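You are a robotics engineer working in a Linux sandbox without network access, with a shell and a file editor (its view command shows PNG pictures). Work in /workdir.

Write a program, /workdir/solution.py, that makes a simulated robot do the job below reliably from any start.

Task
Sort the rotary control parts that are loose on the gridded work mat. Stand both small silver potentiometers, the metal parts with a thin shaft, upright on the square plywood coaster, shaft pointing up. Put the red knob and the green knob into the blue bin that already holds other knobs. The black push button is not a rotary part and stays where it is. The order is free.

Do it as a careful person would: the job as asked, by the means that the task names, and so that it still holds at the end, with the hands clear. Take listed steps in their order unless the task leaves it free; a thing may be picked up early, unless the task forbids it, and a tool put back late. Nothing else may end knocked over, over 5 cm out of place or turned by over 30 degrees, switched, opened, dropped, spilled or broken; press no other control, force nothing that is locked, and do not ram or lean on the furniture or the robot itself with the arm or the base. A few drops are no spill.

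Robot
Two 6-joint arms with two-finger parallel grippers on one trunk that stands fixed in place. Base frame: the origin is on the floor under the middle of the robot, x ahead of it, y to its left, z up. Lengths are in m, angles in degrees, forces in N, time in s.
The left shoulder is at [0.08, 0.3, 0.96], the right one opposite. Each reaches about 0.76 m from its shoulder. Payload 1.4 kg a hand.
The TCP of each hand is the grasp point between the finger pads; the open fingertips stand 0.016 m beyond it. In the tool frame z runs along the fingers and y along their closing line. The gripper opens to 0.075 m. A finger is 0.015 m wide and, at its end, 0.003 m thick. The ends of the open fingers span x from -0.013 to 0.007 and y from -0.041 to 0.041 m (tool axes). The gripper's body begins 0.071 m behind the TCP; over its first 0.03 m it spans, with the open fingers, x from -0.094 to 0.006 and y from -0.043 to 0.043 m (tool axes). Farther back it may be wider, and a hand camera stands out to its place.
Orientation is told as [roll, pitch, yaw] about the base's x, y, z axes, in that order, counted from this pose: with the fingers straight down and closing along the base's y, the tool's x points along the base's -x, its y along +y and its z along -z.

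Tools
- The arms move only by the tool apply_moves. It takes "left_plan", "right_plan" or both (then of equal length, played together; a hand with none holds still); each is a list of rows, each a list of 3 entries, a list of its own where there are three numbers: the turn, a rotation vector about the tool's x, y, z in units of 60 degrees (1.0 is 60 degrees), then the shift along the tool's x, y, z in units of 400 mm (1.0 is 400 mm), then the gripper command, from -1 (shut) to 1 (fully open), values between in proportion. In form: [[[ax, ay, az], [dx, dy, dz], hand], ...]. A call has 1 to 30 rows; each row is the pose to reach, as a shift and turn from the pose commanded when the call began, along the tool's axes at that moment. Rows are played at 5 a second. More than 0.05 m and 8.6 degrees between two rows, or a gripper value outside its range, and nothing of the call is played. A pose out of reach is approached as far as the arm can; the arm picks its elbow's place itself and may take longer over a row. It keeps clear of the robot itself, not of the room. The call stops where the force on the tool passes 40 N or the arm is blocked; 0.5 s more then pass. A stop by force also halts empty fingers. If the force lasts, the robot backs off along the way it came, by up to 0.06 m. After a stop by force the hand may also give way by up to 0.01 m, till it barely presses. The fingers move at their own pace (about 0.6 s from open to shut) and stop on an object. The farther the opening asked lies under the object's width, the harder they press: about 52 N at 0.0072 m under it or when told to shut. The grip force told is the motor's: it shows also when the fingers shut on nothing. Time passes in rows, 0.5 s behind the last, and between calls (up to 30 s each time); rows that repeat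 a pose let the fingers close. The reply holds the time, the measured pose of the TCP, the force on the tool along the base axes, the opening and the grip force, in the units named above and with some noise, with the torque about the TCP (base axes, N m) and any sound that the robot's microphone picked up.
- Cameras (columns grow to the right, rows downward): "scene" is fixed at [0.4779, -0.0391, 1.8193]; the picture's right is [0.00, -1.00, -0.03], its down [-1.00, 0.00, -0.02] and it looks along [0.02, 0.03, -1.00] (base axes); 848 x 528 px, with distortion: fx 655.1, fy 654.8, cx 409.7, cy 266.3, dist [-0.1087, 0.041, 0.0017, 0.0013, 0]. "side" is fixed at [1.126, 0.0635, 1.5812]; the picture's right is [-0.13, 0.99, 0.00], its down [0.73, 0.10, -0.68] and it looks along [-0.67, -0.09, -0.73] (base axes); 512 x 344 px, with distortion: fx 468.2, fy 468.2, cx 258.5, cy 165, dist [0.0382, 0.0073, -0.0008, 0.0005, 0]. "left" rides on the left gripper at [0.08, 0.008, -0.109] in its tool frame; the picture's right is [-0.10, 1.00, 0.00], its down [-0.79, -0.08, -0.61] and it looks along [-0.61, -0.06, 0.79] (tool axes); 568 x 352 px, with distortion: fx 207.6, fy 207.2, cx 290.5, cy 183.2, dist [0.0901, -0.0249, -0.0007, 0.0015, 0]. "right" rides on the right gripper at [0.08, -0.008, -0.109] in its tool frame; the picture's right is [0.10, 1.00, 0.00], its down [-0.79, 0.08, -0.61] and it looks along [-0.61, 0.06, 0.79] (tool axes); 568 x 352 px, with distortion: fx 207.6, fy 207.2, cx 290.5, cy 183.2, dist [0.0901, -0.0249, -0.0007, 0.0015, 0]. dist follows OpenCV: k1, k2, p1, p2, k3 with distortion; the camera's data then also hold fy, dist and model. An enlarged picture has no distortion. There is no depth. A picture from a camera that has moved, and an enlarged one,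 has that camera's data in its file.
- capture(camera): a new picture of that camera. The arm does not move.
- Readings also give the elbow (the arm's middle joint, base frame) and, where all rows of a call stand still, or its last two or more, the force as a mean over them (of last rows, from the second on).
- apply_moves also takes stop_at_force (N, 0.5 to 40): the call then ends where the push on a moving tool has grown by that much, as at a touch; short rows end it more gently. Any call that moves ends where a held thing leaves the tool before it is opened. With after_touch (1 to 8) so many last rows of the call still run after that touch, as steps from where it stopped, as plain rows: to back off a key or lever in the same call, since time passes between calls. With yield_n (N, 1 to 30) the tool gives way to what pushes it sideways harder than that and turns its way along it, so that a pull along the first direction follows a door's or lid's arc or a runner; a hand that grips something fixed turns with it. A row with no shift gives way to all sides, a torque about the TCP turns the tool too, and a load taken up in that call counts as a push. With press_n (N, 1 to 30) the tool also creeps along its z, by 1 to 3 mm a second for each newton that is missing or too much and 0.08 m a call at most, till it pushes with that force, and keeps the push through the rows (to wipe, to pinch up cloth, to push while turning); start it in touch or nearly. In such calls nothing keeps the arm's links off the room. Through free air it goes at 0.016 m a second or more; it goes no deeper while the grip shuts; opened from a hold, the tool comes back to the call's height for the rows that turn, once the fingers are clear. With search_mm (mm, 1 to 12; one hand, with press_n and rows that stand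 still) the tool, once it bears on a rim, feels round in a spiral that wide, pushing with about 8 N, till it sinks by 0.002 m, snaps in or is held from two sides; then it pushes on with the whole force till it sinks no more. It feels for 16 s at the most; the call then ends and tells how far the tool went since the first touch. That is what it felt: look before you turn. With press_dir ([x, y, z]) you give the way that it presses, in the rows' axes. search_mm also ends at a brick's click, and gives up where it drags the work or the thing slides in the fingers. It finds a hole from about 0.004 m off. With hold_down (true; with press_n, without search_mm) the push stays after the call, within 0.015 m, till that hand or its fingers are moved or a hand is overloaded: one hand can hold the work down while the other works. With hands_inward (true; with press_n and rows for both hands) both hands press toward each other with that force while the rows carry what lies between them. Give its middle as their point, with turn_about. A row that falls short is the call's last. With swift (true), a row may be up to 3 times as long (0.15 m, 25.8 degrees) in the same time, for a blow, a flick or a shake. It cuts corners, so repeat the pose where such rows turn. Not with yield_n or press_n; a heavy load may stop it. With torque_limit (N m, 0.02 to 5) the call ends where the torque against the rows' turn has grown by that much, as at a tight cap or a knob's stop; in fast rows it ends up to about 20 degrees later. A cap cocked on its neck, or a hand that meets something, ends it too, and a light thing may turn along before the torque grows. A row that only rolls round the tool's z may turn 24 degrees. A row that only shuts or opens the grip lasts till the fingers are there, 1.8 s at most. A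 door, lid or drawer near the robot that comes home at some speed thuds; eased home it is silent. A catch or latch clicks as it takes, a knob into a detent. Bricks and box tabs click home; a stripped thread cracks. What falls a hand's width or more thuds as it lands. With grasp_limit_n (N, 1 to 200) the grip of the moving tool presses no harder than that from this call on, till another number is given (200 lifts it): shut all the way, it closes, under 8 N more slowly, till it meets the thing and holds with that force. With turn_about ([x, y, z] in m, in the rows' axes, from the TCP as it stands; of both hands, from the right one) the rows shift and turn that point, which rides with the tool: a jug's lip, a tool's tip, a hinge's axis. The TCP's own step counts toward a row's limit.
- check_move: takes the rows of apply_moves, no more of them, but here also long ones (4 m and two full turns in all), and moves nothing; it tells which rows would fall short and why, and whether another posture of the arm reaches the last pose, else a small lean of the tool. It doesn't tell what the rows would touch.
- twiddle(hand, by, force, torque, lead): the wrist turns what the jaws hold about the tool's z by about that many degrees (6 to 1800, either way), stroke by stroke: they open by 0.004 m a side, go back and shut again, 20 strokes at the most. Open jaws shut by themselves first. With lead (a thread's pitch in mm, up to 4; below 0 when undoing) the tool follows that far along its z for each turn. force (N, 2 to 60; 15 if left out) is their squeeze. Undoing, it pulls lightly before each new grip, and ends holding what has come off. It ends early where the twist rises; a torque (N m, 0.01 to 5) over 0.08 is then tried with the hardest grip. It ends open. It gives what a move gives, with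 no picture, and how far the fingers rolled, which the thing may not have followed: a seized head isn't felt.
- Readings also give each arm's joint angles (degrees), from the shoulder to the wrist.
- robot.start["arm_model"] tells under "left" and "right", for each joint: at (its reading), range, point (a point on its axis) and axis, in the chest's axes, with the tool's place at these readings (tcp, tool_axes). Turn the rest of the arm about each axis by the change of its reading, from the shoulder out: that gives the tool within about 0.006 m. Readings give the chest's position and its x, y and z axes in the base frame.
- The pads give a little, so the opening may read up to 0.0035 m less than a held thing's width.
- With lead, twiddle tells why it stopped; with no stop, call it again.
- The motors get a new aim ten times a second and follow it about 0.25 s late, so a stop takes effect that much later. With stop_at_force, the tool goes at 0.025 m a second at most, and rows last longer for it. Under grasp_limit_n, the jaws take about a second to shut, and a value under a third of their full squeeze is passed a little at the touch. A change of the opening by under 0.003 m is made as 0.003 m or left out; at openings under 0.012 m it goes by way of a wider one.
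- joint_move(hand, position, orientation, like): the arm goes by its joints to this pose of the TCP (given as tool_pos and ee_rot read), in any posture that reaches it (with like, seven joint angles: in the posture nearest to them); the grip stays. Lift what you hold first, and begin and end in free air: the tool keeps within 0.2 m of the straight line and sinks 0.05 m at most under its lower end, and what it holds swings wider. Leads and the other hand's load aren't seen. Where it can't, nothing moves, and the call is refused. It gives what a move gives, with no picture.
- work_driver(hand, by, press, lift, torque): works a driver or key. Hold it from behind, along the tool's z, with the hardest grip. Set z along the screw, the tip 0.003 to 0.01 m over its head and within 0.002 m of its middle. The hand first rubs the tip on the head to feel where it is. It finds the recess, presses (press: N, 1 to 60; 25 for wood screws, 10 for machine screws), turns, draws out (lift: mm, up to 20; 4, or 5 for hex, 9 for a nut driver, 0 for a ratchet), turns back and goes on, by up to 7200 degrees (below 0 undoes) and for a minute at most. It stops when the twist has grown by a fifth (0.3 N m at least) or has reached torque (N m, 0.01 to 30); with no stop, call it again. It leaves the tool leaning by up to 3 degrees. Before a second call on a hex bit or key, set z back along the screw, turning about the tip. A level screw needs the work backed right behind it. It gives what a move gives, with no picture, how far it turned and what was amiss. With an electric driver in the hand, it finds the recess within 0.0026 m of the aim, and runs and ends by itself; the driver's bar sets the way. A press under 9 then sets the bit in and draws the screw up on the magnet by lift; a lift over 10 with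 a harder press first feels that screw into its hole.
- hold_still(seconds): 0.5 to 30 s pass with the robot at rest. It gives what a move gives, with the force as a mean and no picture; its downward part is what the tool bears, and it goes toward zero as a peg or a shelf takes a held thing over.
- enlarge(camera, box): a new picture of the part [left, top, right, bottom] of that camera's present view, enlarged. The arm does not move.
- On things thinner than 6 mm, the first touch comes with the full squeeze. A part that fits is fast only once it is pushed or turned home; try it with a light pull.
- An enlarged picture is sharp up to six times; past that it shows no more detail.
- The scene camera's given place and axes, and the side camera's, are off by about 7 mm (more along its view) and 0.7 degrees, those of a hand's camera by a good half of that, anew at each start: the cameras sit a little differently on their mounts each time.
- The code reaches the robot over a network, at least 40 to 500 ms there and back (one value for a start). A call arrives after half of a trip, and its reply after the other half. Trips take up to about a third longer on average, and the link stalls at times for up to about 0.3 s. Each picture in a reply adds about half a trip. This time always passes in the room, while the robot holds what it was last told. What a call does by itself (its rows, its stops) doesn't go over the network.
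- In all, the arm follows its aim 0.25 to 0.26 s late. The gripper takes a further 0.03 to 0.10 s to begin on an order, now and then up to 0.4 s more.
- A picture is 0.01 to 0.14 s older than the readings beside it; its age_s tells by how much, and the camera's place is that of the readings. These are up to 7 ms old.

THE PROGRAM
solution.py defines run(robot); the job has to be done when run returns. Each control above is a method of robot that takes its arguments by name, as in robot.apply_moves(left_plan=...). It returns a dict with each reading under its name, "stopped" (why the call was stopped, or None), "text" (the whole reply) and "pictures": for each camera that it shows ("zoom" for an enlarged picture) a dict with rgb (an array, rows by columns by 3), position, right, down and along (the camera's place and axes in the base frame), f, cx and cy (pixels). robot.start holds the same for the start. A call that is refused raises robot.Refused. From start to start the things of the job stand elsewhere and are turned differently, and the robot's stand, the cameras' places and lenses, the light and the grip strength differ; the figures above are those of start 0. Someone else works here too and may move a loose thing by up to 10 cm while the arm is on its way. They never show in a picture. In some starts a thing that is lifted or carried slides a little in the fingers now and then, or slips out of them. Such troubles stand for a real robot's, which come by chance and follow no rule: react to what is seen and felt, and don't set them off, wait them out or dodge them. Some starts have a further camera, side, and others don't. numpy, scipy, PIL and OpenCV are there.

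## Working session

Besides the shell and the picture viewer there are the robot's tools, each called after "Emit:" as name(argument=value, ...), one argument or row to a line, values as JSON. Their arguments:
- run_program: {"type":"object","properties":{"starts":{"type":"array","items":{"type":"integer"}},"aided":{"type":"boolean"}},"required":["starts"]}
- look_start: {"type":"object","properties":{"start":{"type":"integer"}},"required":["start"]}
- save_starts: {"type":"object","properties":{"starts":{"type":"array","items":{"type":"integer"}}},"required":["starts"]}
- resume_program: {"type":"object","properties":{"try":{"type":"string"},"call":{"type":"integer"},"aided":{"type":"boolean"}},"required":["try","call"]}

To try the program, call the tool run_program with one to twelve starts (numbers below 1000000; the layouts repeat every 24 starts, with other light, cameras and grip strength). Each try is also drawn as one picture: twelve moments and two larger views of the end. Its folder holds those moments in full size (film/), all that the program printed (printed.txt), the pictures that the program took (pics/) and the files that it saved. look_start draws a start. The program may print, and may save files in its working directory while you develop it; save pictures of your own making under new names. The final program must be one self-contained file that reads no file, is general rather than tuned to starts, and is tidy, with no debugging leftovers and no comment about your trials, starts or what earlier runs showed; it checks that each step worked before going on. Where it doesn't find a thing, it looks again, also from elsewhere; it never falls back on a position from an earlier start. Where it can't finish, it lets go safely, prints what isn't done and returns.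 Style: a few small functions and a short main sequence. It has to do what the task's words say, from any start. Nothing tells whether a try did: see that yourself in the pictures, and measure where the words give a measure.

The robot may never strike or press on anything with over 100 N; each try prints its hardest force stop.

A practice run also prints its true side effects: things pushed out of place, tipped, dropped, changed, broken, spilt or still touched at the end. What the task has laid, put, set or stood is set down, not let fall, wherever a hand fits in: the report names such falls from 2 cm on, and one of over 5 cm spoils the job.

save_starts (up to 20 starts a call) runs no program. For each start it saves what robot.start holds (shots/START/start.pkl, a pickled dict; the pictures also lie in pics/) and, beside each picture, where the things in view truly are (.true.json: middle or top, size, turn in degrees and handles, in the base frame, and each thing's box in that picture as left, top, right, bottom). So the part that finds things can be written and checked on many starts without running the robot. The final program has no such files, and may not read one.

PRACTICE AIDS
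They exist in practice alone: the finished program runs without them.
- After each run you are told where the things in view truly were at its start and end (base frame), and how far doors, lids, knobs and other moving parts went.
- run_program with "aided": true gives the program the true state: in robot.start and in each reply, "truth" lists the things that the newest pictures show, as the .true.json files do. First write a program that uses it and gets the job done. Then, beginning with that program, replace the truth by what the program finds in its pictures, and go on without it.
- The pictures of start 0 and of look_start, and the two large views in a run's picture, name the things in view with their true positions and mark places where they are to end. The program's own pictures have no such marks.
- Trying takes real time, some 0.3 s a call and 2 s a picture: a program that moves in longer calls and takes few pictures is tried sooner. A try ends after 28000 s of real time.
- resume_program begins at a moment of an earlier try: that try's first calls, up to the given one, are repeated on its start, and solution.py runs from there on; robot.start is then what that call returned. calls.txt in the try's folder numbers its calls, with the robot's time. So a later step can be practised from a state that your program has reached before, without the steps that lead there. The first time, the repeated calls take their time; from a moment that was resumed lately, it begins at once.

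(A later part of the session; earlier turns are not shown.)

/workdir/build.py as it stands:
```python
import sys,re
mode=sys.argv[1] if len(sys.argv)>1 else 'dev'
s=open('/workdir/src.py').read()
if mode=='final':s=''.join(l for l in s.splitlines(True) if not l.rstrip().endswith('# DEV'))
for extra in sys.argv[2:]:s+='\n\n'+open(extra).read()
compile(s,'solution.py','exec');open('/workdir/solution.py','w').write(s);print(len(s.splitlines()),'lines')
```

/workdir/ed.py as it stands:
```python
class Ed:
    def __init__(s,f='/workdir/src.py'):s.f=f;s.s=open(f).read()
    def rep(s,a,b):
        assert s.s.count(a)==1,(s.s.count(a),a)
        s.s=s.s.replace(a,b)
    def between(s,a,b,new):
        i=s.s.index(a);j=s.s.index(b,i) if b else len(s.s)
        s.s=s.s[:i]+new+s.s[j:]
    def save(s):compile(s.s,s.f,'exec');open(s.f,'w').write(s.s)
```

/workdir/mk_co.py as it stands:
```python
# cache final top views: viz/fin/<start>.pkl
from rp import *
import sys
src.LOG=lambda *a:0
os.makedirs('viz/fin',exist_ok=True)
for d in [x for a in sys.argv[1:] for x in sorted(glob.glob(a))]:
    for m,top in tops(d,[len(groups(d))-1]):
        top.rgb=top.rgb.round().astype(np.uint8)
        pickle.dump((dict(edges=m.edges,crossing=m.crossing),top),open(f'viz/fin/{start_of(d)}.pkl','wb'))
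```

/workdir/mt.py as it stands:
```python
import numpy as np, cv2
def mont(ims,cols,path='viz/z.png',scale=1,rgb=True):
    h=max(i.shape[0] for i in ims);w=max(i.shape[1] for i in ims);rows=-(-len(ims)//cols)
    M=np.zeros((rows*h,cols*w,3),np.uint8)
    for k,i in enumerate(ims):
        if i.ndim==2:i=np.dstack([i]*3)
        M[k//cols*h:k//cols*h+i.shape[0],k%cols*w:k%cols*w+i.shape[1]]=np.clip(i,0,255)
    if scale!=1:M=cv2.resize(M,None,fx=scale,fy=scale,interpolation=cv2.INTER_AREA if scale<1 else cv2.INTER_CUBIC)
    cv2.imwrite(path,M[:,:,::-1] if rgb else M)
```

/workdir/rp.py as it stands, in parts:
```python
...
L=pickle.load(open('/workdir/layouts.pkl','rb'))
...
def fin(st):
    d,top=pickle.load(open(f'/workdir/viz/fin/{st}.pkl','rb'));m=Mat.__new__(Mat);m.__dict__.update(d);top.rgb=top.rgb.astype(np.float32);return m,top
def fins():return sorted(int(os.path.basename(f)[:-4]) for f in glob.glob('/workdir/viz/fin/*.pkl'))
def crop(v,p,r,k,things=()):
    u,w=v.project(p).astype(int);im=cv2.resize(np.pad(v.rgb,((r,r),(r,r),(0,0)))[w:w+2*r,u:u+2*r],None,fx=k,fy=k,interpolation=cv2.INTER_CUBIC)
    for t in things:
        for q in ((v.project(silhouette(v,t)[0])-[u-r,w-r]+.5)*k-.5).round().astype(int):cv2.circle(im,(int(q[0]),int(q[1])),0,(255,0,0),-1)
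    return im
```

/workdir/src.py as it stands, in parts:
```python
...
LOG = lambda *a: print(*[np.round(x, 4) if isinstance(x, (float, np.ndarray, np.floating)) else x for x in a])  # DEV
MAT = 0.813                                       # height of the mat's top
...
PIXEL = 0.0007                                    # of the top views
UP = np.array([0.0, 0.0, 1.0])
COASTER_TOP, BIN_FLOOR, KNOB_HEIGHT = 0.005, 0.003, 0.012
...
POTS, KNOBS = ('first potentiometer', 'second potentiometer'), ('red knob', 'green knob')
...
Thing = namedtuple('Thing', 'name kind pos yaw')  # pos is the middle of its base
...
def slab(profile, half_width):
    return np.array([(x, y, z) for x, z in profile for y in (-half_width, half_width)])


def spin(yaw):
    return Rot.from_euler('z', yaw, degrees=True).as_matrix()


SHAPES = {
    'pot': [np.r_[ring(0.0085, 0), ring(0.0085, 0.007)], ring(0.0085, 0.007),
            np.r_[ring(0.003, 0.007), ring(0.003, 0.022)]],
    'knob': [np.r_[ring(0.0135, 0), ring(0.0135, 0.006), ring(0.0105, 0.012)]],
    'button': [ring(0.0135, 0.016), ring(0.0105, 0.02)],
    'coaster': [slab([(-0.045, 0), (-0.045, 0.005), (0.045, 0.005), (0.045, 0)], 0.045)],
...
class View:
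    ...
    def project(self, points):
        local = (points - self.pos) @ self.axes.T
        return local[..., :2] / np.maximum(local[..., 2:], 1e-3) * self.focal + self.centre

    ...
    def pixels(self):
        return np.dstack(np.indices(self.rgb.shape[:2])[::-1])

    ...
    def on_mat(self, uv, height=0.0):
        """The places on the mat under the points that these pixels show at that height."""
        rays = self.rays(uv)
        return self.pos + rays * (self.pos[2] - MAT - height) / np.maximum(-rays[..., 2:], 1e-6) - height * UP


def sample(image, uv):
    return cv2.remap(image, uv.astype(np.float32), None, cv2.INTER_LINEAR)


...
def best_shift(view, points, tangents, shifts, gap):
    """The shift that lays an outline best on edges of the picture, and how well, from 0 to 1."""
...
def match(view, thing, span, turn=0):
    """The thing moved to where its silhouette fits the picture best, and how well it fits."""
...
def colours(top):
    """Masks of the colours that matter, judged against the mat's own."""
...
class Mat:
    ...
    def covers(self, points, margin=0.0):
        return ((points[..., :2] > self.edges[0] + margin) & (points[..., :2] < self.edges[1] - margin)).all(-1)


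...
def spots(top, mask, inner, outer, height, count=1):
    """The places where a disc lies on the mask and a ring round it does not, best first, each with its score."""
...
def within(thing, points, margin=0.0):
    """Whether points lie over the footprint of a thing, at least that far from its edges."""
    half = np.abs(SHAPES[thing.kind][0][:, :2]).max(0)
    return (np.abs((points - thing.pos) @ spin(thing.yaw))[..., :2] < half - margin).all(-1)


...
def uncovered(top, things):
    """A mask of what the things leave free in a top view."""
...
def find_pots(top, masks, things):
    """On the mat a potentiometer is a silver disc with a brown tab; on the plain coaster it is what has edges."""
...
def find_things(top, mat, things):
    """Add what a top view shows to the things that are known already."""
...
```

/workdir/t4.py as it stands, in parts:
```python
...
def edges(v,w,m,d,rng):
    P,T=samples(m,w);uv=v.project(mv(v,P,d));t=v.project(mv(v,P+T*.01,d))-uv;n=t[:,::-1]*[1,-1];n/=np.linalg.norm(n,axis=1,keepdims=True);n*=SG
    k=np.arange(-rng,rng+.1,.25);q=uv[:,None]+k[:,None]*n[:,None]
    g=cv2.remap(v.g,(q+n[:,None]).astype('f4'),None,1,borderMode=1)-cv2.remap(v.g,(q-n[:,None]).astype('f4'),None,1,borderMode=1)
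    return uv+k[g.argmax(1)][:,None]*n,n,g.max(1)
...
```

Emit:
run_program(
  starts=[144,145,150],
  aided=true,
)

```text
start 144: the program ran to its end; ended at 398 s after 198 calls; force stops 0; side effects: pot meter s1 tipped; pot meter s2 tipped; picture: runs/017_start144/film.png
truly, at the start (base frame, m): potentiometer middle [0.555, 0.0, 0.824], turned -115.0 degrees; plywood coaster middle [0.62, 0.239, 0.815], turned -132.0 degrees; potentiometer middle [0.602, 0.151, 0.824], turned 122.0 degrees; molded knob middle [0.553, -0.275, 0.819], turned -22.0 degrees; bin for knobs top [0.705, -0.221, 0.816], turned -90.0 degrees; molded knob middle [0.533, -0.174, 0.819], turned -163.0 degrees; molded knob middle [0.634, -0.255, 0.822], turned -94.0 degrees; molded knob middle [0.634, -0.217, 0.822], turned -87.0 degrees; molded knob middle [0.634, -0.18, 0.822], turned -94.0 degrees; molded knob middle [0.67, -0.253, 0.822], turned -91.0 degrees; molded knob middle [0.67, -0.217, 0.822], turned -88.0 degrees; molded knob middle [0.67, -0.18, 0.822], turned -90.0 degrees; arcade button middle [0.555, -0.041, 0.823], turned -90.0 degrees; bin for knobs middle [0.705, -0.221, 0.858], turned -90.0 degrees; middle cabinet first drawer middle [0.697, 0.4, 0.595], slid to 0.0 (shut 0.0, open 0.383)
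truly, at the end (base frame, m): potentiometer middle [0.535, 0.033, 0.819], turned -9.0 degrees; plywood coaster middle [0.62, 0.239, 0.815], turned -131.0 degrees; potentiometer middle [0.536, 0.209, 0.821], turned -16.0 degrees; molded knob middle [0.553, -0.275, 0.819], turned -22.0 degrees; bin for knobs top [0.705, -0.221, 0.816], turned -90.0 degrees; molded knob middle [0.533, -0.174, 0.819], turned -163.0 degrees; molded knob middle [0.634, -0.255, 0.822], turned -94.0 degrees; molded knob middle [0.634, -0.217, 0.822], turned -87.0 degrees; molded knob middle [0.634, -0.18, 0.822], turned -94.0 degrees; molded knob middle [0.67, -0.253, 0.822], turned -91.0 degrees; molded knob middle [0.67, -0.217, 0.822], turned -88.0 degrees; molded knob middle [0.67, -0.18, 0.822], turned -90.0 degrees; arcade button middle [0.555, -0.041, 0.823], turned -90.0 degrees
truly, parts that move: middle cabinet first drawer slides from 0 (shut) to 383 (open) mm: 0 at the start, 0 to 0 on the way, 0 at the end; wide cabinet first drawer slides from 0 (shut) to 317 (open) mm: 0 at the start, 0 to 0 on the way, 0 at the end

start 145: the program ran to its end; ended at 370 s after 201 calls; force stops 0; side effects: pot meter s2 tipped; pot meter s1 was dropped, not set down; picture: runs/017_start145/film.png
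truly, at the start (base frame, m): potentiometer middle [0.543, 0.178, 0.824], turned -95.0 degrees; plywood coaster middle [0.719, 0.246, 0.815], turned -117.0 degrees; potentiometer middle [0.593, 0.245, 0.824], turned -131.0 degrees; molded knob middle [0.527, -0.096, 0.819], turned -19.0 degrees; bin for knobs top [0.705, -0.186, 0.816], turned -90.0 degrees; molded knob middle [0.618, -0.088, 0.819], turned 143.0 degrees; molded knob middle [0.634, -0.22, 0.822], turned -94.0 degrees; molded knob middle [0.634, -0.182, 0.822], turned -87.0 degrees; molded knob middle [0.634, -0.145, 0.822], turned -94.0 degrees; molded knob middle [0.67, -0.218, 0.822], turned -91.0 degrees; molded knob middle [0.67, -0.182, 0.822], turned -88.0 degrees; molded knob middle [0.67, -0.145, 0.822], turned -90.0 degrees; bin for knobs middle [0.705, -0.186, 0.858], turned -90.0 degrees; arcade button middle [0.555, -0.006, 0.823], turned -90.0 degrees; middle cabinet first drawer middle [0.697, 0.35, 0.595], slid to 0.0 (shut 0.0, open 0.383); wide cabinet first drawer middle [0.684, -0.26, 0.543], slid to 0.0 (shut 0.0, open 0.317)
truly, at the end (base frame, m): potentiometer middle [0.49, 0.167, 0.824], turned -81.0 degrees; plywood coaster middle [0.719, 0.246, 0.815], turned -116.0 degrees; potentiometer middle [0.52, 0.288, 0.821], turned -174.0 degrees; molded knob middle [0.527, -0.096, 0.819], turned -19.0 degrees; bin for knobs top [0.705, -0.186, 0.816], turned -90.0 degrees; molded knob middle [0.618, -0.088, 0.819], turned 143.0 degrees; molded knob middle [0.634, -0.22, 0.822], turned -94.0 degrees; molded knob middle [0.634, -0.182, 0.822], turned -87.0 degrees; molded knob middle [0.67, -0.218, 0.822], turned -91.0 degrees; molded knob middle [0.634, -0.145, 0.822],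 turned -94.0 degrees; molded knob middle [0.67, -0.182, 0.822], turned -88.0 degrees
truly, parts that move: middle cabinet first drawer slides from 0 (shut) to 383 (open) mm: 0 at the start, 0 to 0 on the way, 0 at the end; wide cabinet first drawer slides from 0 (shut) to 317 (open) mm: 0 at the start, 0 to 0 on the way, 0 at the end; middle cabinet second drawer slides from 0 (shut) to 383 (open) mm: 0 at the start, 0 to 0 on the way, 0 at the end

start 150: the program crashed; ended at 356 s after 175 calls; force stops 0; side effects: pot meter s2 tipped; pot meter s2 on the floor; pot meter s2 was dropped, not set down; pot meter s1 was dropped, not set down; picture: runs/017_start150/film.png
truly, at the start (base frame, m): potentiometer middle [0.604, 0.074, 0.824], turned 174.0 degrees; plywood coaster middle [0.515, 0.205, 0.815], turned 150.0 degrees; potentiometer middle [0.536, 0.339, 0.824], turned -74.0 degrees; molded knob middle [0.551, -0.109, 0.819], turned -25.0 degrees; bin for knobs top [0.685, -0.13, 0.816], turned -90.0 degrees; molded knob middle [0.507, -0.005, 0.819], turned -147.0 degrees; molded knob middle [0.614, -0.164, 0.822], turned -94.0 degrees; molded knob middle [0.614, -0.126, 0.822], turned -87.0 degrees; arcade button middle [0.535, 0.05, 0.823], turned -90.0 degrees; molded knob middle [0.65, -0.162, 0.822], turned -91.0 degrees; molded knob middle [0.614, -0.089, 0.822], turned -94.0 degrees; molded knob middle [0.65, -0.126, 0.822], turned -88.0 degrees; molded knob middle [0.65, -0.089, 0.822], turned -90.0 degrees; bin for knobs middle [0.685, -0.13, 0.858], turned -90.0 degrees; gridded work mat middle [0.765, 0.115, 0.811], turned -90.0 degrees
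truly, at the end (base frame, m): potentiometer middle [0.531, 0.083, 0.824], turned -159.0 degrees; plywood coaster middle [0.515, 0.205, 0.815], turned 150.0 degrees; potentiometer middle [0.273, 0.178, 0.01], turned -112.0 degrees; molded knob middle [0.551, -0.109, 0.819], turned -25.0 degrees; bin for knobs top [0.685, -0.13, 0.816], turned -90.0 degrees; molded knob middle [0.507, -0.005, 0.819], turned -147.0 degrees; arcade button middle [0.535, 0.05, 0.823], turned -90.0 degrees; molded knob middle [0.614, -0.089, 0.822], turned -94.0 degrees; molded knob middle [0.65, -0.089, 0.822], turned -90.0 degrees; molded knob middle [0.614, -0.126, 0.822], turned -87.0 degrees; molded knob middle [0.65, -0.126, 0.822], turned -88.0 degrees; molded knob middle [0.614, -0.164, 0.822], turned -94.0 degrees; molded knob middle [0.65, -0.162, 0.822], turned -91.0 degrees; bin for knobs middle [0.685, -0.13, 0.858], turned -90.0 degrees; gridded work mat middle [0.765, 0.115, 0.811], turned -90.0 degrees; wide cabinet first drawer middle [0.734, -0.16, 0.543], slid to 0.0 (shut 0.0, open 0.317)
truly, parts that move: middle cabinet first drawer slides from 0 (shut) to 383 (open) mm: 0 at the start, 0 to 0 on the way, 0 at the end; middle cabinet second drawer slides from 0 (shut) to 383 (open) mm: 0 at the start, 0 to 0 on the way, 0 at the end; wide cabinet first drawer slides from 0 (shut) to 317 (open) mm: 0 at the start, 0 to 0 on the way, 0 at the end
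    grip 0 w 0.0046 30.1 at [0.5728 0.0916 0.8422] F [-4.5, 1.4, 0.6]
    move 8 to [0.56   0.1004 0.8719] err [0.2 0.8 0.3] bend 55 F [5.6, -2.5, -0.7] w 0.0046 t 299.9
    move 4 to [0.5537 0.0858 0.8922] err [ 0.8 -1.6  0.9] bend 52 F [-0.2, 0.0, -2.8] w 0.0046 t 301.6
    move 9 to [0.5537 0.1458 0.8922] err [-1.   1.6  0.8] bend 61 F [3.0, -1.1, -0.2] w 0.0115 t 304.3
    route cost 0.4086 via [0.5527 0.1474 0.893 ] [0.3  0.38 0.94]
    move 42 to [0.3  0.38 0.94] err [ 0.1 -0.2  2.6] bend 104 F [3.1, 0.8, 1.1] w 0.0115 t 316.6
DROP second potentiometer 2 [(None, [0.017, 0.017, 0.022]), (None, [0.017, 0.017, 0.022])]
   bin [ 0.6876 -0.1247  0.813 ] -0.1 2.0 0.66
   coaster [0.5186 0.2092 0.813 ] -30 0.99 0.93
   red [ 0.5108 -0.0009  0.813 ] 0.95 0.86
   green [ 0.5546 -0.1045  0.813 ] 0.95 0.74
   pots [(0.5521, 0.0853, 0.813, 0.91, 0.62)]
   button [0.5383 0.0549 0.813 ] [(0.56, 0.93), (0.43, 0.36)]
      left second potentiometer cost 3.7057 3.6919 (42, 26) (42, 26) [0.5521 0.0853 0.813 ]
    route cost 0.4722 via [0.3003 0.3795 0.9424] [0.4371 0.1356 0.8719]
    move 50 to [0.4371 0.1356 0.8719] err [ 0.1 -1.5 -1.1] bend 79 F [-3.7, 4.0, -0.5] w 0.0256 t 334.8
    move 26 to [0.5406 0.0749 0.8719] err [-0.1 -0.9  0.3] bend 21 F [-6.0, 5.4, -0.6] w 0.0256 t 341.0
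    grid [757 630] 1.0 turn [ 0.34 -0.63  0.08] h 0.1241
    cell [0. 0. 0.] 4 [2.34 1.08 1.04]
    locate: camera [-0.7 -2.6 -1.6] tcp [-0.1 -2.1 -0.2] dq [ 0.8  0.3  0.4  0.8 -1.  -0.7] [4.9 4.3 0.9]
    confirm second potentiometer 0.69 [ 0.3 -0.8  0. ]
    move 8 to [0.5503 0.0823 0.8418] err [-0.3  0.9 -1.4] bend 25 F [-0.9, -0.6, 2.3] w 0.0256 t 344.2
    grip 0 w 0.0045 29.9 at [0.5496 0.0838 0.8375] F [-5.8, 3.0, -0.2]
    move 9 to [0.5409 0.0742 0.8719] err [ 0.9 -1.   6.9] bend 18 F [-3.0, 1.9, -1.4] w 0.0045 t 349.6
    move 4 to [0.5328 0.0852 0.9088] err [-0.7  2.4  0.4] bend 23 F [4.3, -3.0, 0.2] w 0.0045 t 351.3
    move 15 to [0.515  0.0373 0.9007] err [-11.6   9.6 -43.1] bend 10 F [-0.7, 1.1, -1.9] w 0.0124 t 355.2
Traceback (most recent call last):
  File "solution.py", line 987, in run
    arm.move(g)
    ~~~~~~~~^^^
  File "solution.py", line 503, in move
    raise Trouble(f'the {self.hand} arm is held back')
<run_path>.Trouble: the left arm is held back
```

```bash
cd /workdir && python build.py dev; grep -h -m1 TRUTH runs/017_start144/printed.txt | cut -c1-700; grep -h DROP runs/017*/printed.txt | sed 's/potentiometer//' | cut -c1-170
```

```text
955 lines
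TRUTH [{'name': 'potentiometer', 'centre': [0.555, 0.0, 0.824], 'size': [0.017, 0.017, 0.022], 'yaw': -115.0, 'tilt': 0, 'foot_top_z': [0.813, 0.835]}, {'name': 'potentiometer', 'centre': [0.602, 0.151, 0.824], 'size': [0.017, 0.017, 0.022], 'yaw': 122.0, 'tilt': 0, 'foot_top_z': [0.813, 0.835]}]
DROP first  0 [(None, [0.017, 0.017, 0.022]), (None, [0.017, 0.017, 0.022])]
DROP first  1 [(None, [0.017, 0.017, 0.022]), (None, [0.017, 0.017, 0.022])]
DROP first  2 [(None, [0.017, 0.017, 0.022]), (None, [0.017, 0.017, 0.022])]
DROP first  3 [(None, [0.017, 0.017, 0.022]), (None, [0.017, 0.017, 0.022])]
DROP first  4 [(None, [0.017, 0.017, 0.022]), (None, [0.017, 0.017, 0.022])]
DROP second  0 [(None, [0.017, 0.017, 0.022]), (None, [0.017, 0.017, 0.022])]
DROP second  1 [(None, [0.017, 0.017, 0.022]), (None, [0.017, 0.017, 0.022])]
DROP second  2 [(None, [0.017, 0.017, 0.022]), (None, [0.017, 0.017, 0.022])]
DROP first  0 [(None, [0.017, 0.017, 0.022]), (None, [0.017, 0.017, 0.022])]
DROP first  1 [(None, [0.017, 0.017, 0.022]), (None, [0.017, 0.017, 0.022])]
DROP first  2 [(None, [0.017, 0.017, 0.022]), (None, [0.017, 0.017, 0.022])]
DROP first  3 [(None, [0.017, 0.017, 0.022]), (None, [0.017, 0.017, 0.022])]
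DROP first  4 [(None, [0.017, 0.017, 0.022]), (None, [0.017, 0.017, 0.022])]
DROP second  0 [(None, [0.017, 0.017, 0.022]), (None, [0.017, 0.017, 0.022])]
DROP second  1 [(None, [0.017, 0.017, 0.022]), (None, [0.017, 0.017, 0.022])]
DROP second  2 [(None, [0.017, 0.017, 0.022]), (None, [0.017, 0.017, 0.022])]
DROP first  0 [(None, [0.017, 0.017, 0.022]), (None, [0.017, 0.017, 0.022])]
DROP first  1 [(None, [0.017, 0.017, 0.022]), (None, [0.017, 0.017, 0.022])]
DROP first  2 [(None, [0.017, 0.017, 0.022]), (None, [0.017, 0.017, 0.022])]
DROP first  3 [(None, [0.017, 0.017, 0.022]), (None, [0.017, 0.017, 0.022])]
DROP second  0 [(None, [0.017, 0.017, 0.022]), (None, [0.017, 0.017, 0.022])]
DROP second  1 [(None, [0.017, 0.017, 0.022]), (None, [0.017, 0.017, 0.022])]
DROP second  2 [(None, [0.017, 0.017, 0.022]), (None, [0.017, 0.017, 0.022])]
```

```bash
cd /workdir; for s in 144 145; do grep -h TRUTH runs/017_start$s/printed.txt | tail -1 | cut -c1-500; done; OMP_NUM_THREADS=1 python mk_co.py 'runs/017_start14[45]'; cat > t8.py <<'E'
from rp import *
from mt import mont
src.LOG=lambda *a:print(*a) if 'pots' in a[0] else 0
ims=[]
for st,ps in ((144,[(.535,.033),(.536,.209)]),(145,[(.52,.288)])):
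    m,top=fin(st);T=find_things(top,m,{});off=T['bin'].pos[:2]-L[st%24]['bin']
    for p in ps:ims.append(crop(top,np.r_[p+off,MAT+.006],32,6))
mont(ims,3)
E
python t8.py
```

```text
TRUTH [{'name': 'potentiometer', 'centre': [0.535, 0.033, 0.819], 'size': [0.017, 0.017, 0.022], 'yaw': -9.0, 'tilt': 110, 'foot_top_z': [0.805, 0.834]}, {'name': 'potentiometer', 'centre': [0.536, 0.209, 0.821], 'size': [0.017, 0.017, 0.022], 'yaw': -16.0, 'tilt': 90, 'foot_top_z': [0.81, 0.832]}]
TRUTH [{'name': 'potentiometer', 'centre': [0.49, 0.167, 0.824], 'size': [0.017, 0.017, 0.022], 'yaw': -81.0, 'tilt': 0, 'foot_top_z': [0.813, 0.835]}, {'name': 'potentiometer', 'centre': [0.52, 0.288, 0.821], 'size': [0.017, 0.017, 0.022], 'yaw': -174.0, 'tilt': 90, 'foot_top_z': [0.81, 0.832]}]
   pots []
   pots []
```

View /workdir/viz/z.png

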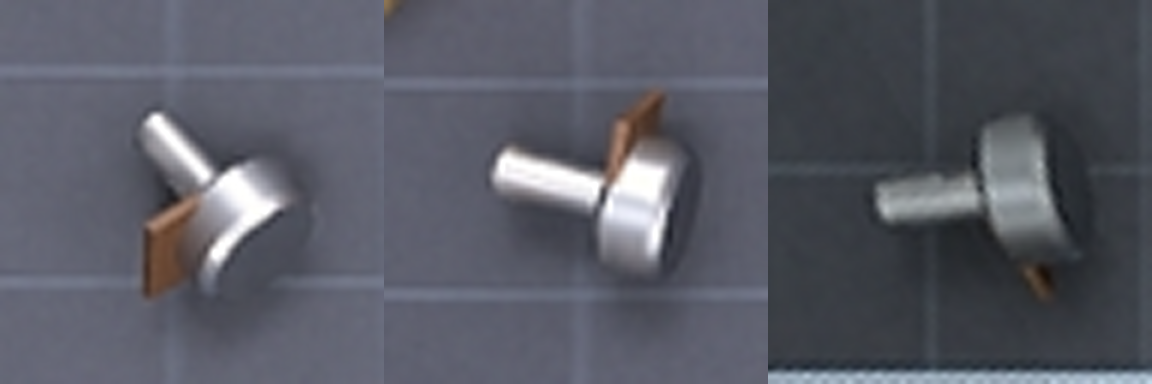

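```bash
cd /workdir
cp src.py old/src_v2.py; python - <<'E'
from ed import Ed
e=Ed()
e.between("def best_shift","def trace",'''def best_shift(view, points, tangents, shifts, gap):
    """The shift that lays an outline best along edges of the picture, and how well, up to 1."""
    along = view.project(points + 0.01 * tangents) - view.project(points)
    along *= gap / (np.linalg.norm(along, axis=1, keepdims=True) + 1e-12)
    uv = view.project(points + shifts[:, None])
    steps = [np.log((sample(view.rgb, uv + way) + 15) / (sample(view.rgb, uv - way) + 15))
             for way in (along[:, ::-1] * [1, -1], along)]
    across, lengthwise = np.linalg.norm(steps, axis=-1)
    scores = ((across - lengthwise) / (across + lengthwise + 0.15)).mean(-1)
    return shifts[scores.argmax()], scores.max()


''')
e.rep("""    'bin': [slab([(-0.095, 0), (-0.095, 0.042), (-0.05, 0.09), (0.095, 0.09), (0.095, 0)], 0.065)],
}
""","""    'bin': [slab([(-0.095, 0), (-0.095, 0.042), (-0.05, 0.09), (0.095, 0.09), (0.095, 0)], 0.065)],
}
SHAPES['fallen'] = [Rot.from_euler('y', 100, degrees=True).apply(part - 0.0035 * UP) + 0.009 * UP
                    for part in SHAPES['pot'][::2]]     # a potentiometer on its side, with its shaft along x
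""")
e.save()
E
cat > t10.py <<'E'
from rp import *
from mt import mont
import importlib.util,time
sp=importlib.util.spec_from_file_location('o','old/src_v2.py');o=importlib.util.module_from_spec(sp);sp.loader.exec_module(o);o.LOG=lambda *a:0
src.LOG=lambda *a:0
ims=[]
def both(top,p):
    a=match(top,Thing('','pot',p,0),.008)
    b=match(top,Thing('','fallen',p,0),.010,171)
    im=crop(top,a[0].pos+[0,0,.008],28,2.2,[a[0] if a[1]>b[1] else b[0]]);cv2.putText(im,f'{a[1]:.2f} {b[1]:.2f}',(2,12),0,.45,(255,0,0),1);ims.append(im)
t=time.time()
for st in fins():
    m,top=fin(st);T=o.find_things(top,m,{});off=T['bin'].pos[:2]-L[st%24]['bin']
    for p in {144:[(.535,.033),(.536,.209)],145:[(.52,.288)]}.get(st,[]):both(top,np.r_[p+off,MAT])
    for n in POTS:
        if n in T:both(top,T[n].pos)
mont(ims,11);print(time.time()-t)
E
python t10.py
```

```text
55.036975145339966
```

View /workdir/viz/z.png

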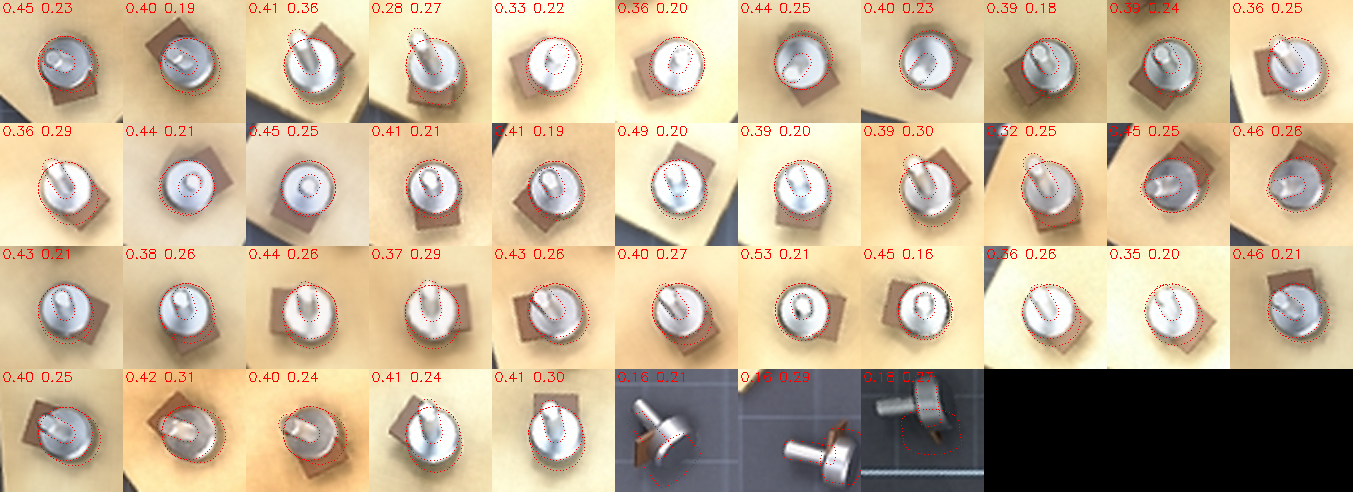

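```bash
cd /workdir && cat > t10.py <<'E'
from rp import *
from mt import mont
src.LOG=lambda *a:0
ims=[]
for st,ps in {144:[(.535,.033),(.536,.209)],145:[(.52,.288)]}.items():
    m,top=fin(st);T=find_things(top,m,{});off=T['bin'].pos[:2]-L[st%24]['bin']
    for p in ps:
      for tilt in (90,100,110):
        SHAPES['fallen']=[Rot.from_euler('y',tilt,degrees=True).apply(part-0.0035*UP)+0.009*UP for part in SHAPES['pot'][::2]]
        R=sorted([match(top,Thing('','fallen',np.r_[p+off,MAT],y),.012,45) for y in (0,90,180,270)],key=lambda r:-r[1])
        im=crop(top,np.r_[p+off,MAT+.006],30,2.5,[R[0][0]]);cv2.putText(im,' '.join(f'{r[1]:.2f}' for r in R[:3]),(2,12),0,.45,(255,255,0),1);ims.append(im)
mont(ims,9)
E
python t10.py
```

```text
(no output)
```

View /workdir/viz/z.png

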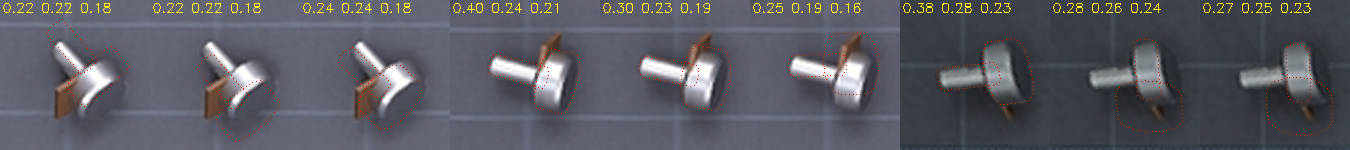

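```bash
cd /workdir && python - <<'E'
from ed import Ed
e=Ed()
e.rep("""SHAPES['fallen'] = [Rot.from_euler('y', 100, degrees=True).apply(part - 0.0035 * UP) + 0.009 * UP
                    for part in SHAPES['pot'][::2]]     # a potentiometer on its side, with its shaft along x
""","""SHAPES['fallen'] = [part[:, ::-1] + [-0.0035, 0, 0.0085] for part in SHAPES['pot']]   # on its side, shaft along x
""")
e.between("def find_pots","def find_button",'''def find_pots(top, masks, things):
    """On the mat a potentiometer is a silver disc with a brown tab; on the plain coaster it is what has edges."""
    places, free, likely = top.on_mat(top.pixels(), 0.007), uncovered(top, things.values()), []
    for pos, cover in spots(top, masks['silver'] * free, 0.008, 0.0115, 0.007, 5):
        tab = (masks['brown'] & free & (np.linalg.norm(places - pos, axis=2) < 0.017)).sum() * PIXEL ** 2
        likely.append((pos, cover / 2 + min(tab / 8e-5, 0.5)))
    if 'coaster' in things:
        busy = ndi.maximum_filter(masks['busy'] & within(things['coaster'], places, 0.004), 4)
        likely += [(pos + COASTER_TOP * UP, cover) for pos, cover in spots(top, busy, 0.009, 0.018, 0.012, 2)]
    found = [(*match(top, Thing('pot', 'pot', pos, 0), 0.009), evidence) for pos, evidence in likely if evidence > 0.6]
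    LOG('   pots', [(*t.pos.round(4), round(e, 2), round(float(f), 2)) for t, f, e in found])  # DEV
    return [pot for pot, fit, evidence in sorted(found, key=lambda f: -f[1] - f[2]) if fit > 0.24]


def find_fallen(top, masks, things):
    """A potentiometer on its side is a silver T, either with a bit of brown beside it or on the coaster."""
    if POTS[1] in things:
        return
    wood = 'coaster' in things and ~uncovered(top, [things['coaster']], 1)
    silver, likely = np.clip(masks['silver'], 0, 1), ndi.maximum_filter(ndi.minimum_filter(masks['brown'], 2), 45)
    if np.any(wood):
        silver = np.where(wood, np.clip(12 * (masks['cold'] / np.median(masks['cold'][wood]) - 1.04), 0, 1), silver)
    silver = silver * uncovered(top, [thing for thing in things.values() if thing.kind != 'coaster'])
    scores = []
    for yaw in range(0, 360, 10):
        x, y = np.tensordot(spin(yaw)[:2, :2].T, np.mgrid[33:-34:-1, 33:-34:-1] * PIXEL * 1000, 1)
        shaft, body = (abs(x - 11) < 7) & (abs(y) < 2), (abs(x) < 2.5) & (abs(y) < 7)
        beside = (abs(x - 15) < 7) & (abs(y) < 8) & ((abs(y) > 4.5) | (x > 20.5)) | (abs(x + 10) < 1.5) & (abs(y) < 7)
        kernel = (shaft / shaft.sum() + body / body.sum()) / 2 - beside / beside.sum()
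        scores.append(cv2.filter2D(silver.astype(np.float32), -1, kernel) * (likely | wood))
    best, turn = np.max(scores, axis=0), np.argmax(scores, axis=0)
    for _ in POTS:
        _, score, _, uv = cv2.minMaxLoc(best)
        cv2.circle(best, uv, 25, 0, -1)
        base = COASTER_TOP * ('coaster' in things and within(things['coaster'], top.on_mat(uv, 0.014)))
        LOG('   fallen', top.on_mat(uv, base + 0.009), 10 * turn[uv[::-1]], round(score, 2))  # DEV
        if score > 0.6:
            yield Thing('pot', 'fallen', top.on_mat(uv, base + 0.009) + base * UP, 10 * turn[uv[::-1]])


''')
e.rep('''def uncovered(top, things):''','''def uncovered(top, things, rim=9):''')
e.rep('''    for thing in things.values():
        corners = top.project''','''    for thing in things:
        corners = top.project''')
e.rep("return ndi.maximum_filter(mask, 9) == 0","return ndi.maximum_filter(mask, rim) == 0")
e.rep("masks['black'] * uncovered(top, things)","masks['black'] * uncovered(top, things.values())")
e.rep("find_pots, find_button","find_pots, find_fallen, find_button")
e.rep("name = thing.name if thing.kind != 'pot' else","name = thing.name if thing.name != 'pot' else")
e.rep("busy=ndi.gaussian","cold=b / r, busy=ndi.gaussian")
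e.save()
E
cat > t9.py <<'E'
from rp import *
import sys
OUT=[];src.LOG=lambda *a:OUT.append(a)
for st in fins() if len(sys.argv)<2 else map(int,sys.argv[1:]):
    m,top=fin(st);l=L[st%24];OUT.clear();T=find_things(top,m,{})
    G=lambda k:[a for a in OUT if k in a[0] or k==str(a[1])]
    b=G('bin')[0];off=G('button')[0][1][:2]-l['btn']
    pots=' '.join(f"{'c' if p[2]>.815 else ''}{p[3]*100:.0f}/{p[4]*100:.0f}" for p in G('pots')[0][1])
    co=G('coaster')[0]
    line=f"{st} bin {((b[1][:2]-off-l['bin'])*1e3).round()} {b[4]:.2f} co {co[4]:.2f} k {G('red')[0][-1]:.2f} {G('green')[0][-1]:.2f} btn {G('button')[0][2]} {pots}"
    f=G('fallen')
    if not f:
        OUT.clear();T2={('x' if k==POTS[1] else k):t for k,t in T.items()};mk=colours(top);mk['brown']=mk['brown']*m.covers(top.on_mat(top.pixels()),-.008);list(find_fallen(top,mk,T2));line+=f" T0 {G('fallen')[0][-1]}"
    else:line+=' T '+str([(a[1][:2].round(3)-off,a[2],a[3]) for a in f])
    print(line.replace('array',''),flush=True)
E
python t9.py
```

```text
0 bin [-1.  1.] 0.67 co 0.74 k 0.55 0.57 btn [(0.51, 0.9), (0.09, 0.55)] c99/45 c99/40 T0 0.32
98 bin [-0.  1.] 0.68 co 0.64 k 0.10 0.53 btn [(0.47, 0.87), (0.15, 0.75)] c100/40 c100/28 T0 0.7
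101 bin [0. 0.] 0.64 co 0.70 k 0.61 0.56 btn [(0.49, 0.93), (0.15, 0.51)] c98/33 c96/36 T0 0.74
105 bin [-3. -0.] 0.68 co 0.78 k 0.34 0.51 btn [(0.43, 0.71), (0.13, 0.52)] c96/44 c95/40 T0 0.42
106 bin [-1.  0.] 0.66 co 0.73 k 0.57 0.55 btn [(0.48, 0.91), (0.07, 0.69)] c90/38 c89/39 T0 0.65
110 bin [0. 1.] 0.61 co 0.73 k 0.59 0.49 btn [(0.45, 0.71), (0.16, 0.76)] c100/36 c100/36 T0 0.74
119 bin [-0.  0.] 0.68 co 0.77 k 0.61 0.56 btn [(0.5, 0.94), (0.14, 0.49)] c100/45 c100/44 T0 0.65
121 bin [-1.  0.] 0.62 co 0.68 k 0.58 0.52 btn [(0.52, 0.93), (0.12, 0.49)] c100/41 c100/42 T0 0.64
122 bin [-0.  1.] 0.61 co 0.71 k 0.59 0.55 btn [(0.54, 0.87), (0.14, 0.4)] c100/49 c98/39 T0 0.67
127 bin [-0.  1.] 0.66 co 0.66 k 0.60 0.55 btn [(0.47, 0.84), (0.16, 0.77)] c100/39 c100/32 T0 0.83
128 bin [-10.   4.] 0.78 co 0.68 k 0.60 0.55 btn [(0.2, 0.67), (0.07, 0.69)] c98/45 c97/45 T0 0.65
129 bin [-1.  0.] 0.60 co 0.78 k 0.51 0.44 btn [(0.48, 0.9), (0.07, 0.77)] c95/43 c94/38 T0 0.18
133 bin [14.  1.] 0.58 co 0.69 k 0.59 0.58 btn [(0.14, 0.75), (0.14, 0.66)] c100/37 c100/45 T0 0.59
134 bin [-1.  1.] 0.62 co 0.68 k 0.60 0.56 btn [(0.51, 0.89), (0.17, 0.7)] c100/41 c100/43 T0 0.68
135 bin [-1.  0.] 0.66 co 0.68 k 0.60 0.44 btn [(0.55, 0.91), (0.13, 0.59)] c100/44 c100/52 T0 0.87
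136 bin [-3.  1.] 0.57 co 0.67 k 0.59 0.51 btn [(0.49, 0.88), (0.13, 0.59)] c100/36 c99/34 T0 0.52
137 bin [0. 0.] 0.74 co 0.68 k 0.59 0.52 btn [(0.52, 0.87), (0.15, 0.59)] c100/45 c100/40 T0 0.73
139 bin [-0.  1.] 0.70 co 0.66 k 0.58 0.48 btn [(0.47, 0.89), (0.09, 0.46)] c99/42 c98/40 T0 0.89
141 bin [14. -0.] 0.63 co 0.71 k 0.58 0.55 btn [(0.14, 0.77), (0.14, 0.74)] c92/41 c92/41 T0 0.72
144 bin [-1.  0.] 0.65 co 0.76 k 0.56 0.51 btn [(0.51, 0.9), (0.15, 0.66)]  T [(([0.53513777, 0.2018294 ]), 80, 0.74), (([0.53313777, 0.0278294 ]), 50, 0.47)]
145 bin [2. 1.] 0.60 co 0.62 k 0.56 0.50 btn [(0.47, 0.83), (0.15, 0.78)]  T [(([0.52116598, 0.28151476]), 90, 0.81), (([0.73916598, 0.30051476]), 0, 0.62)]
```

```bash
cd /workdir && wc -l src.py && ls
```

```text
984 src.py
base.py
build.py
e1.py
e2.py
e3.py
e4.py
e5.py
ed.py
grid.py
kin.py
layouts.pkl
mk_co.py
mt.py
old
pics
plan0.py
rp.py
runs
shots
sm.py
solution.py
src.py
start0
t1.py
t10.py
t2.py
t3.py
t4.py
t5.py
t6.py
t6b.py
t7.py
t8.py
t9.py
vis.py
viz
```

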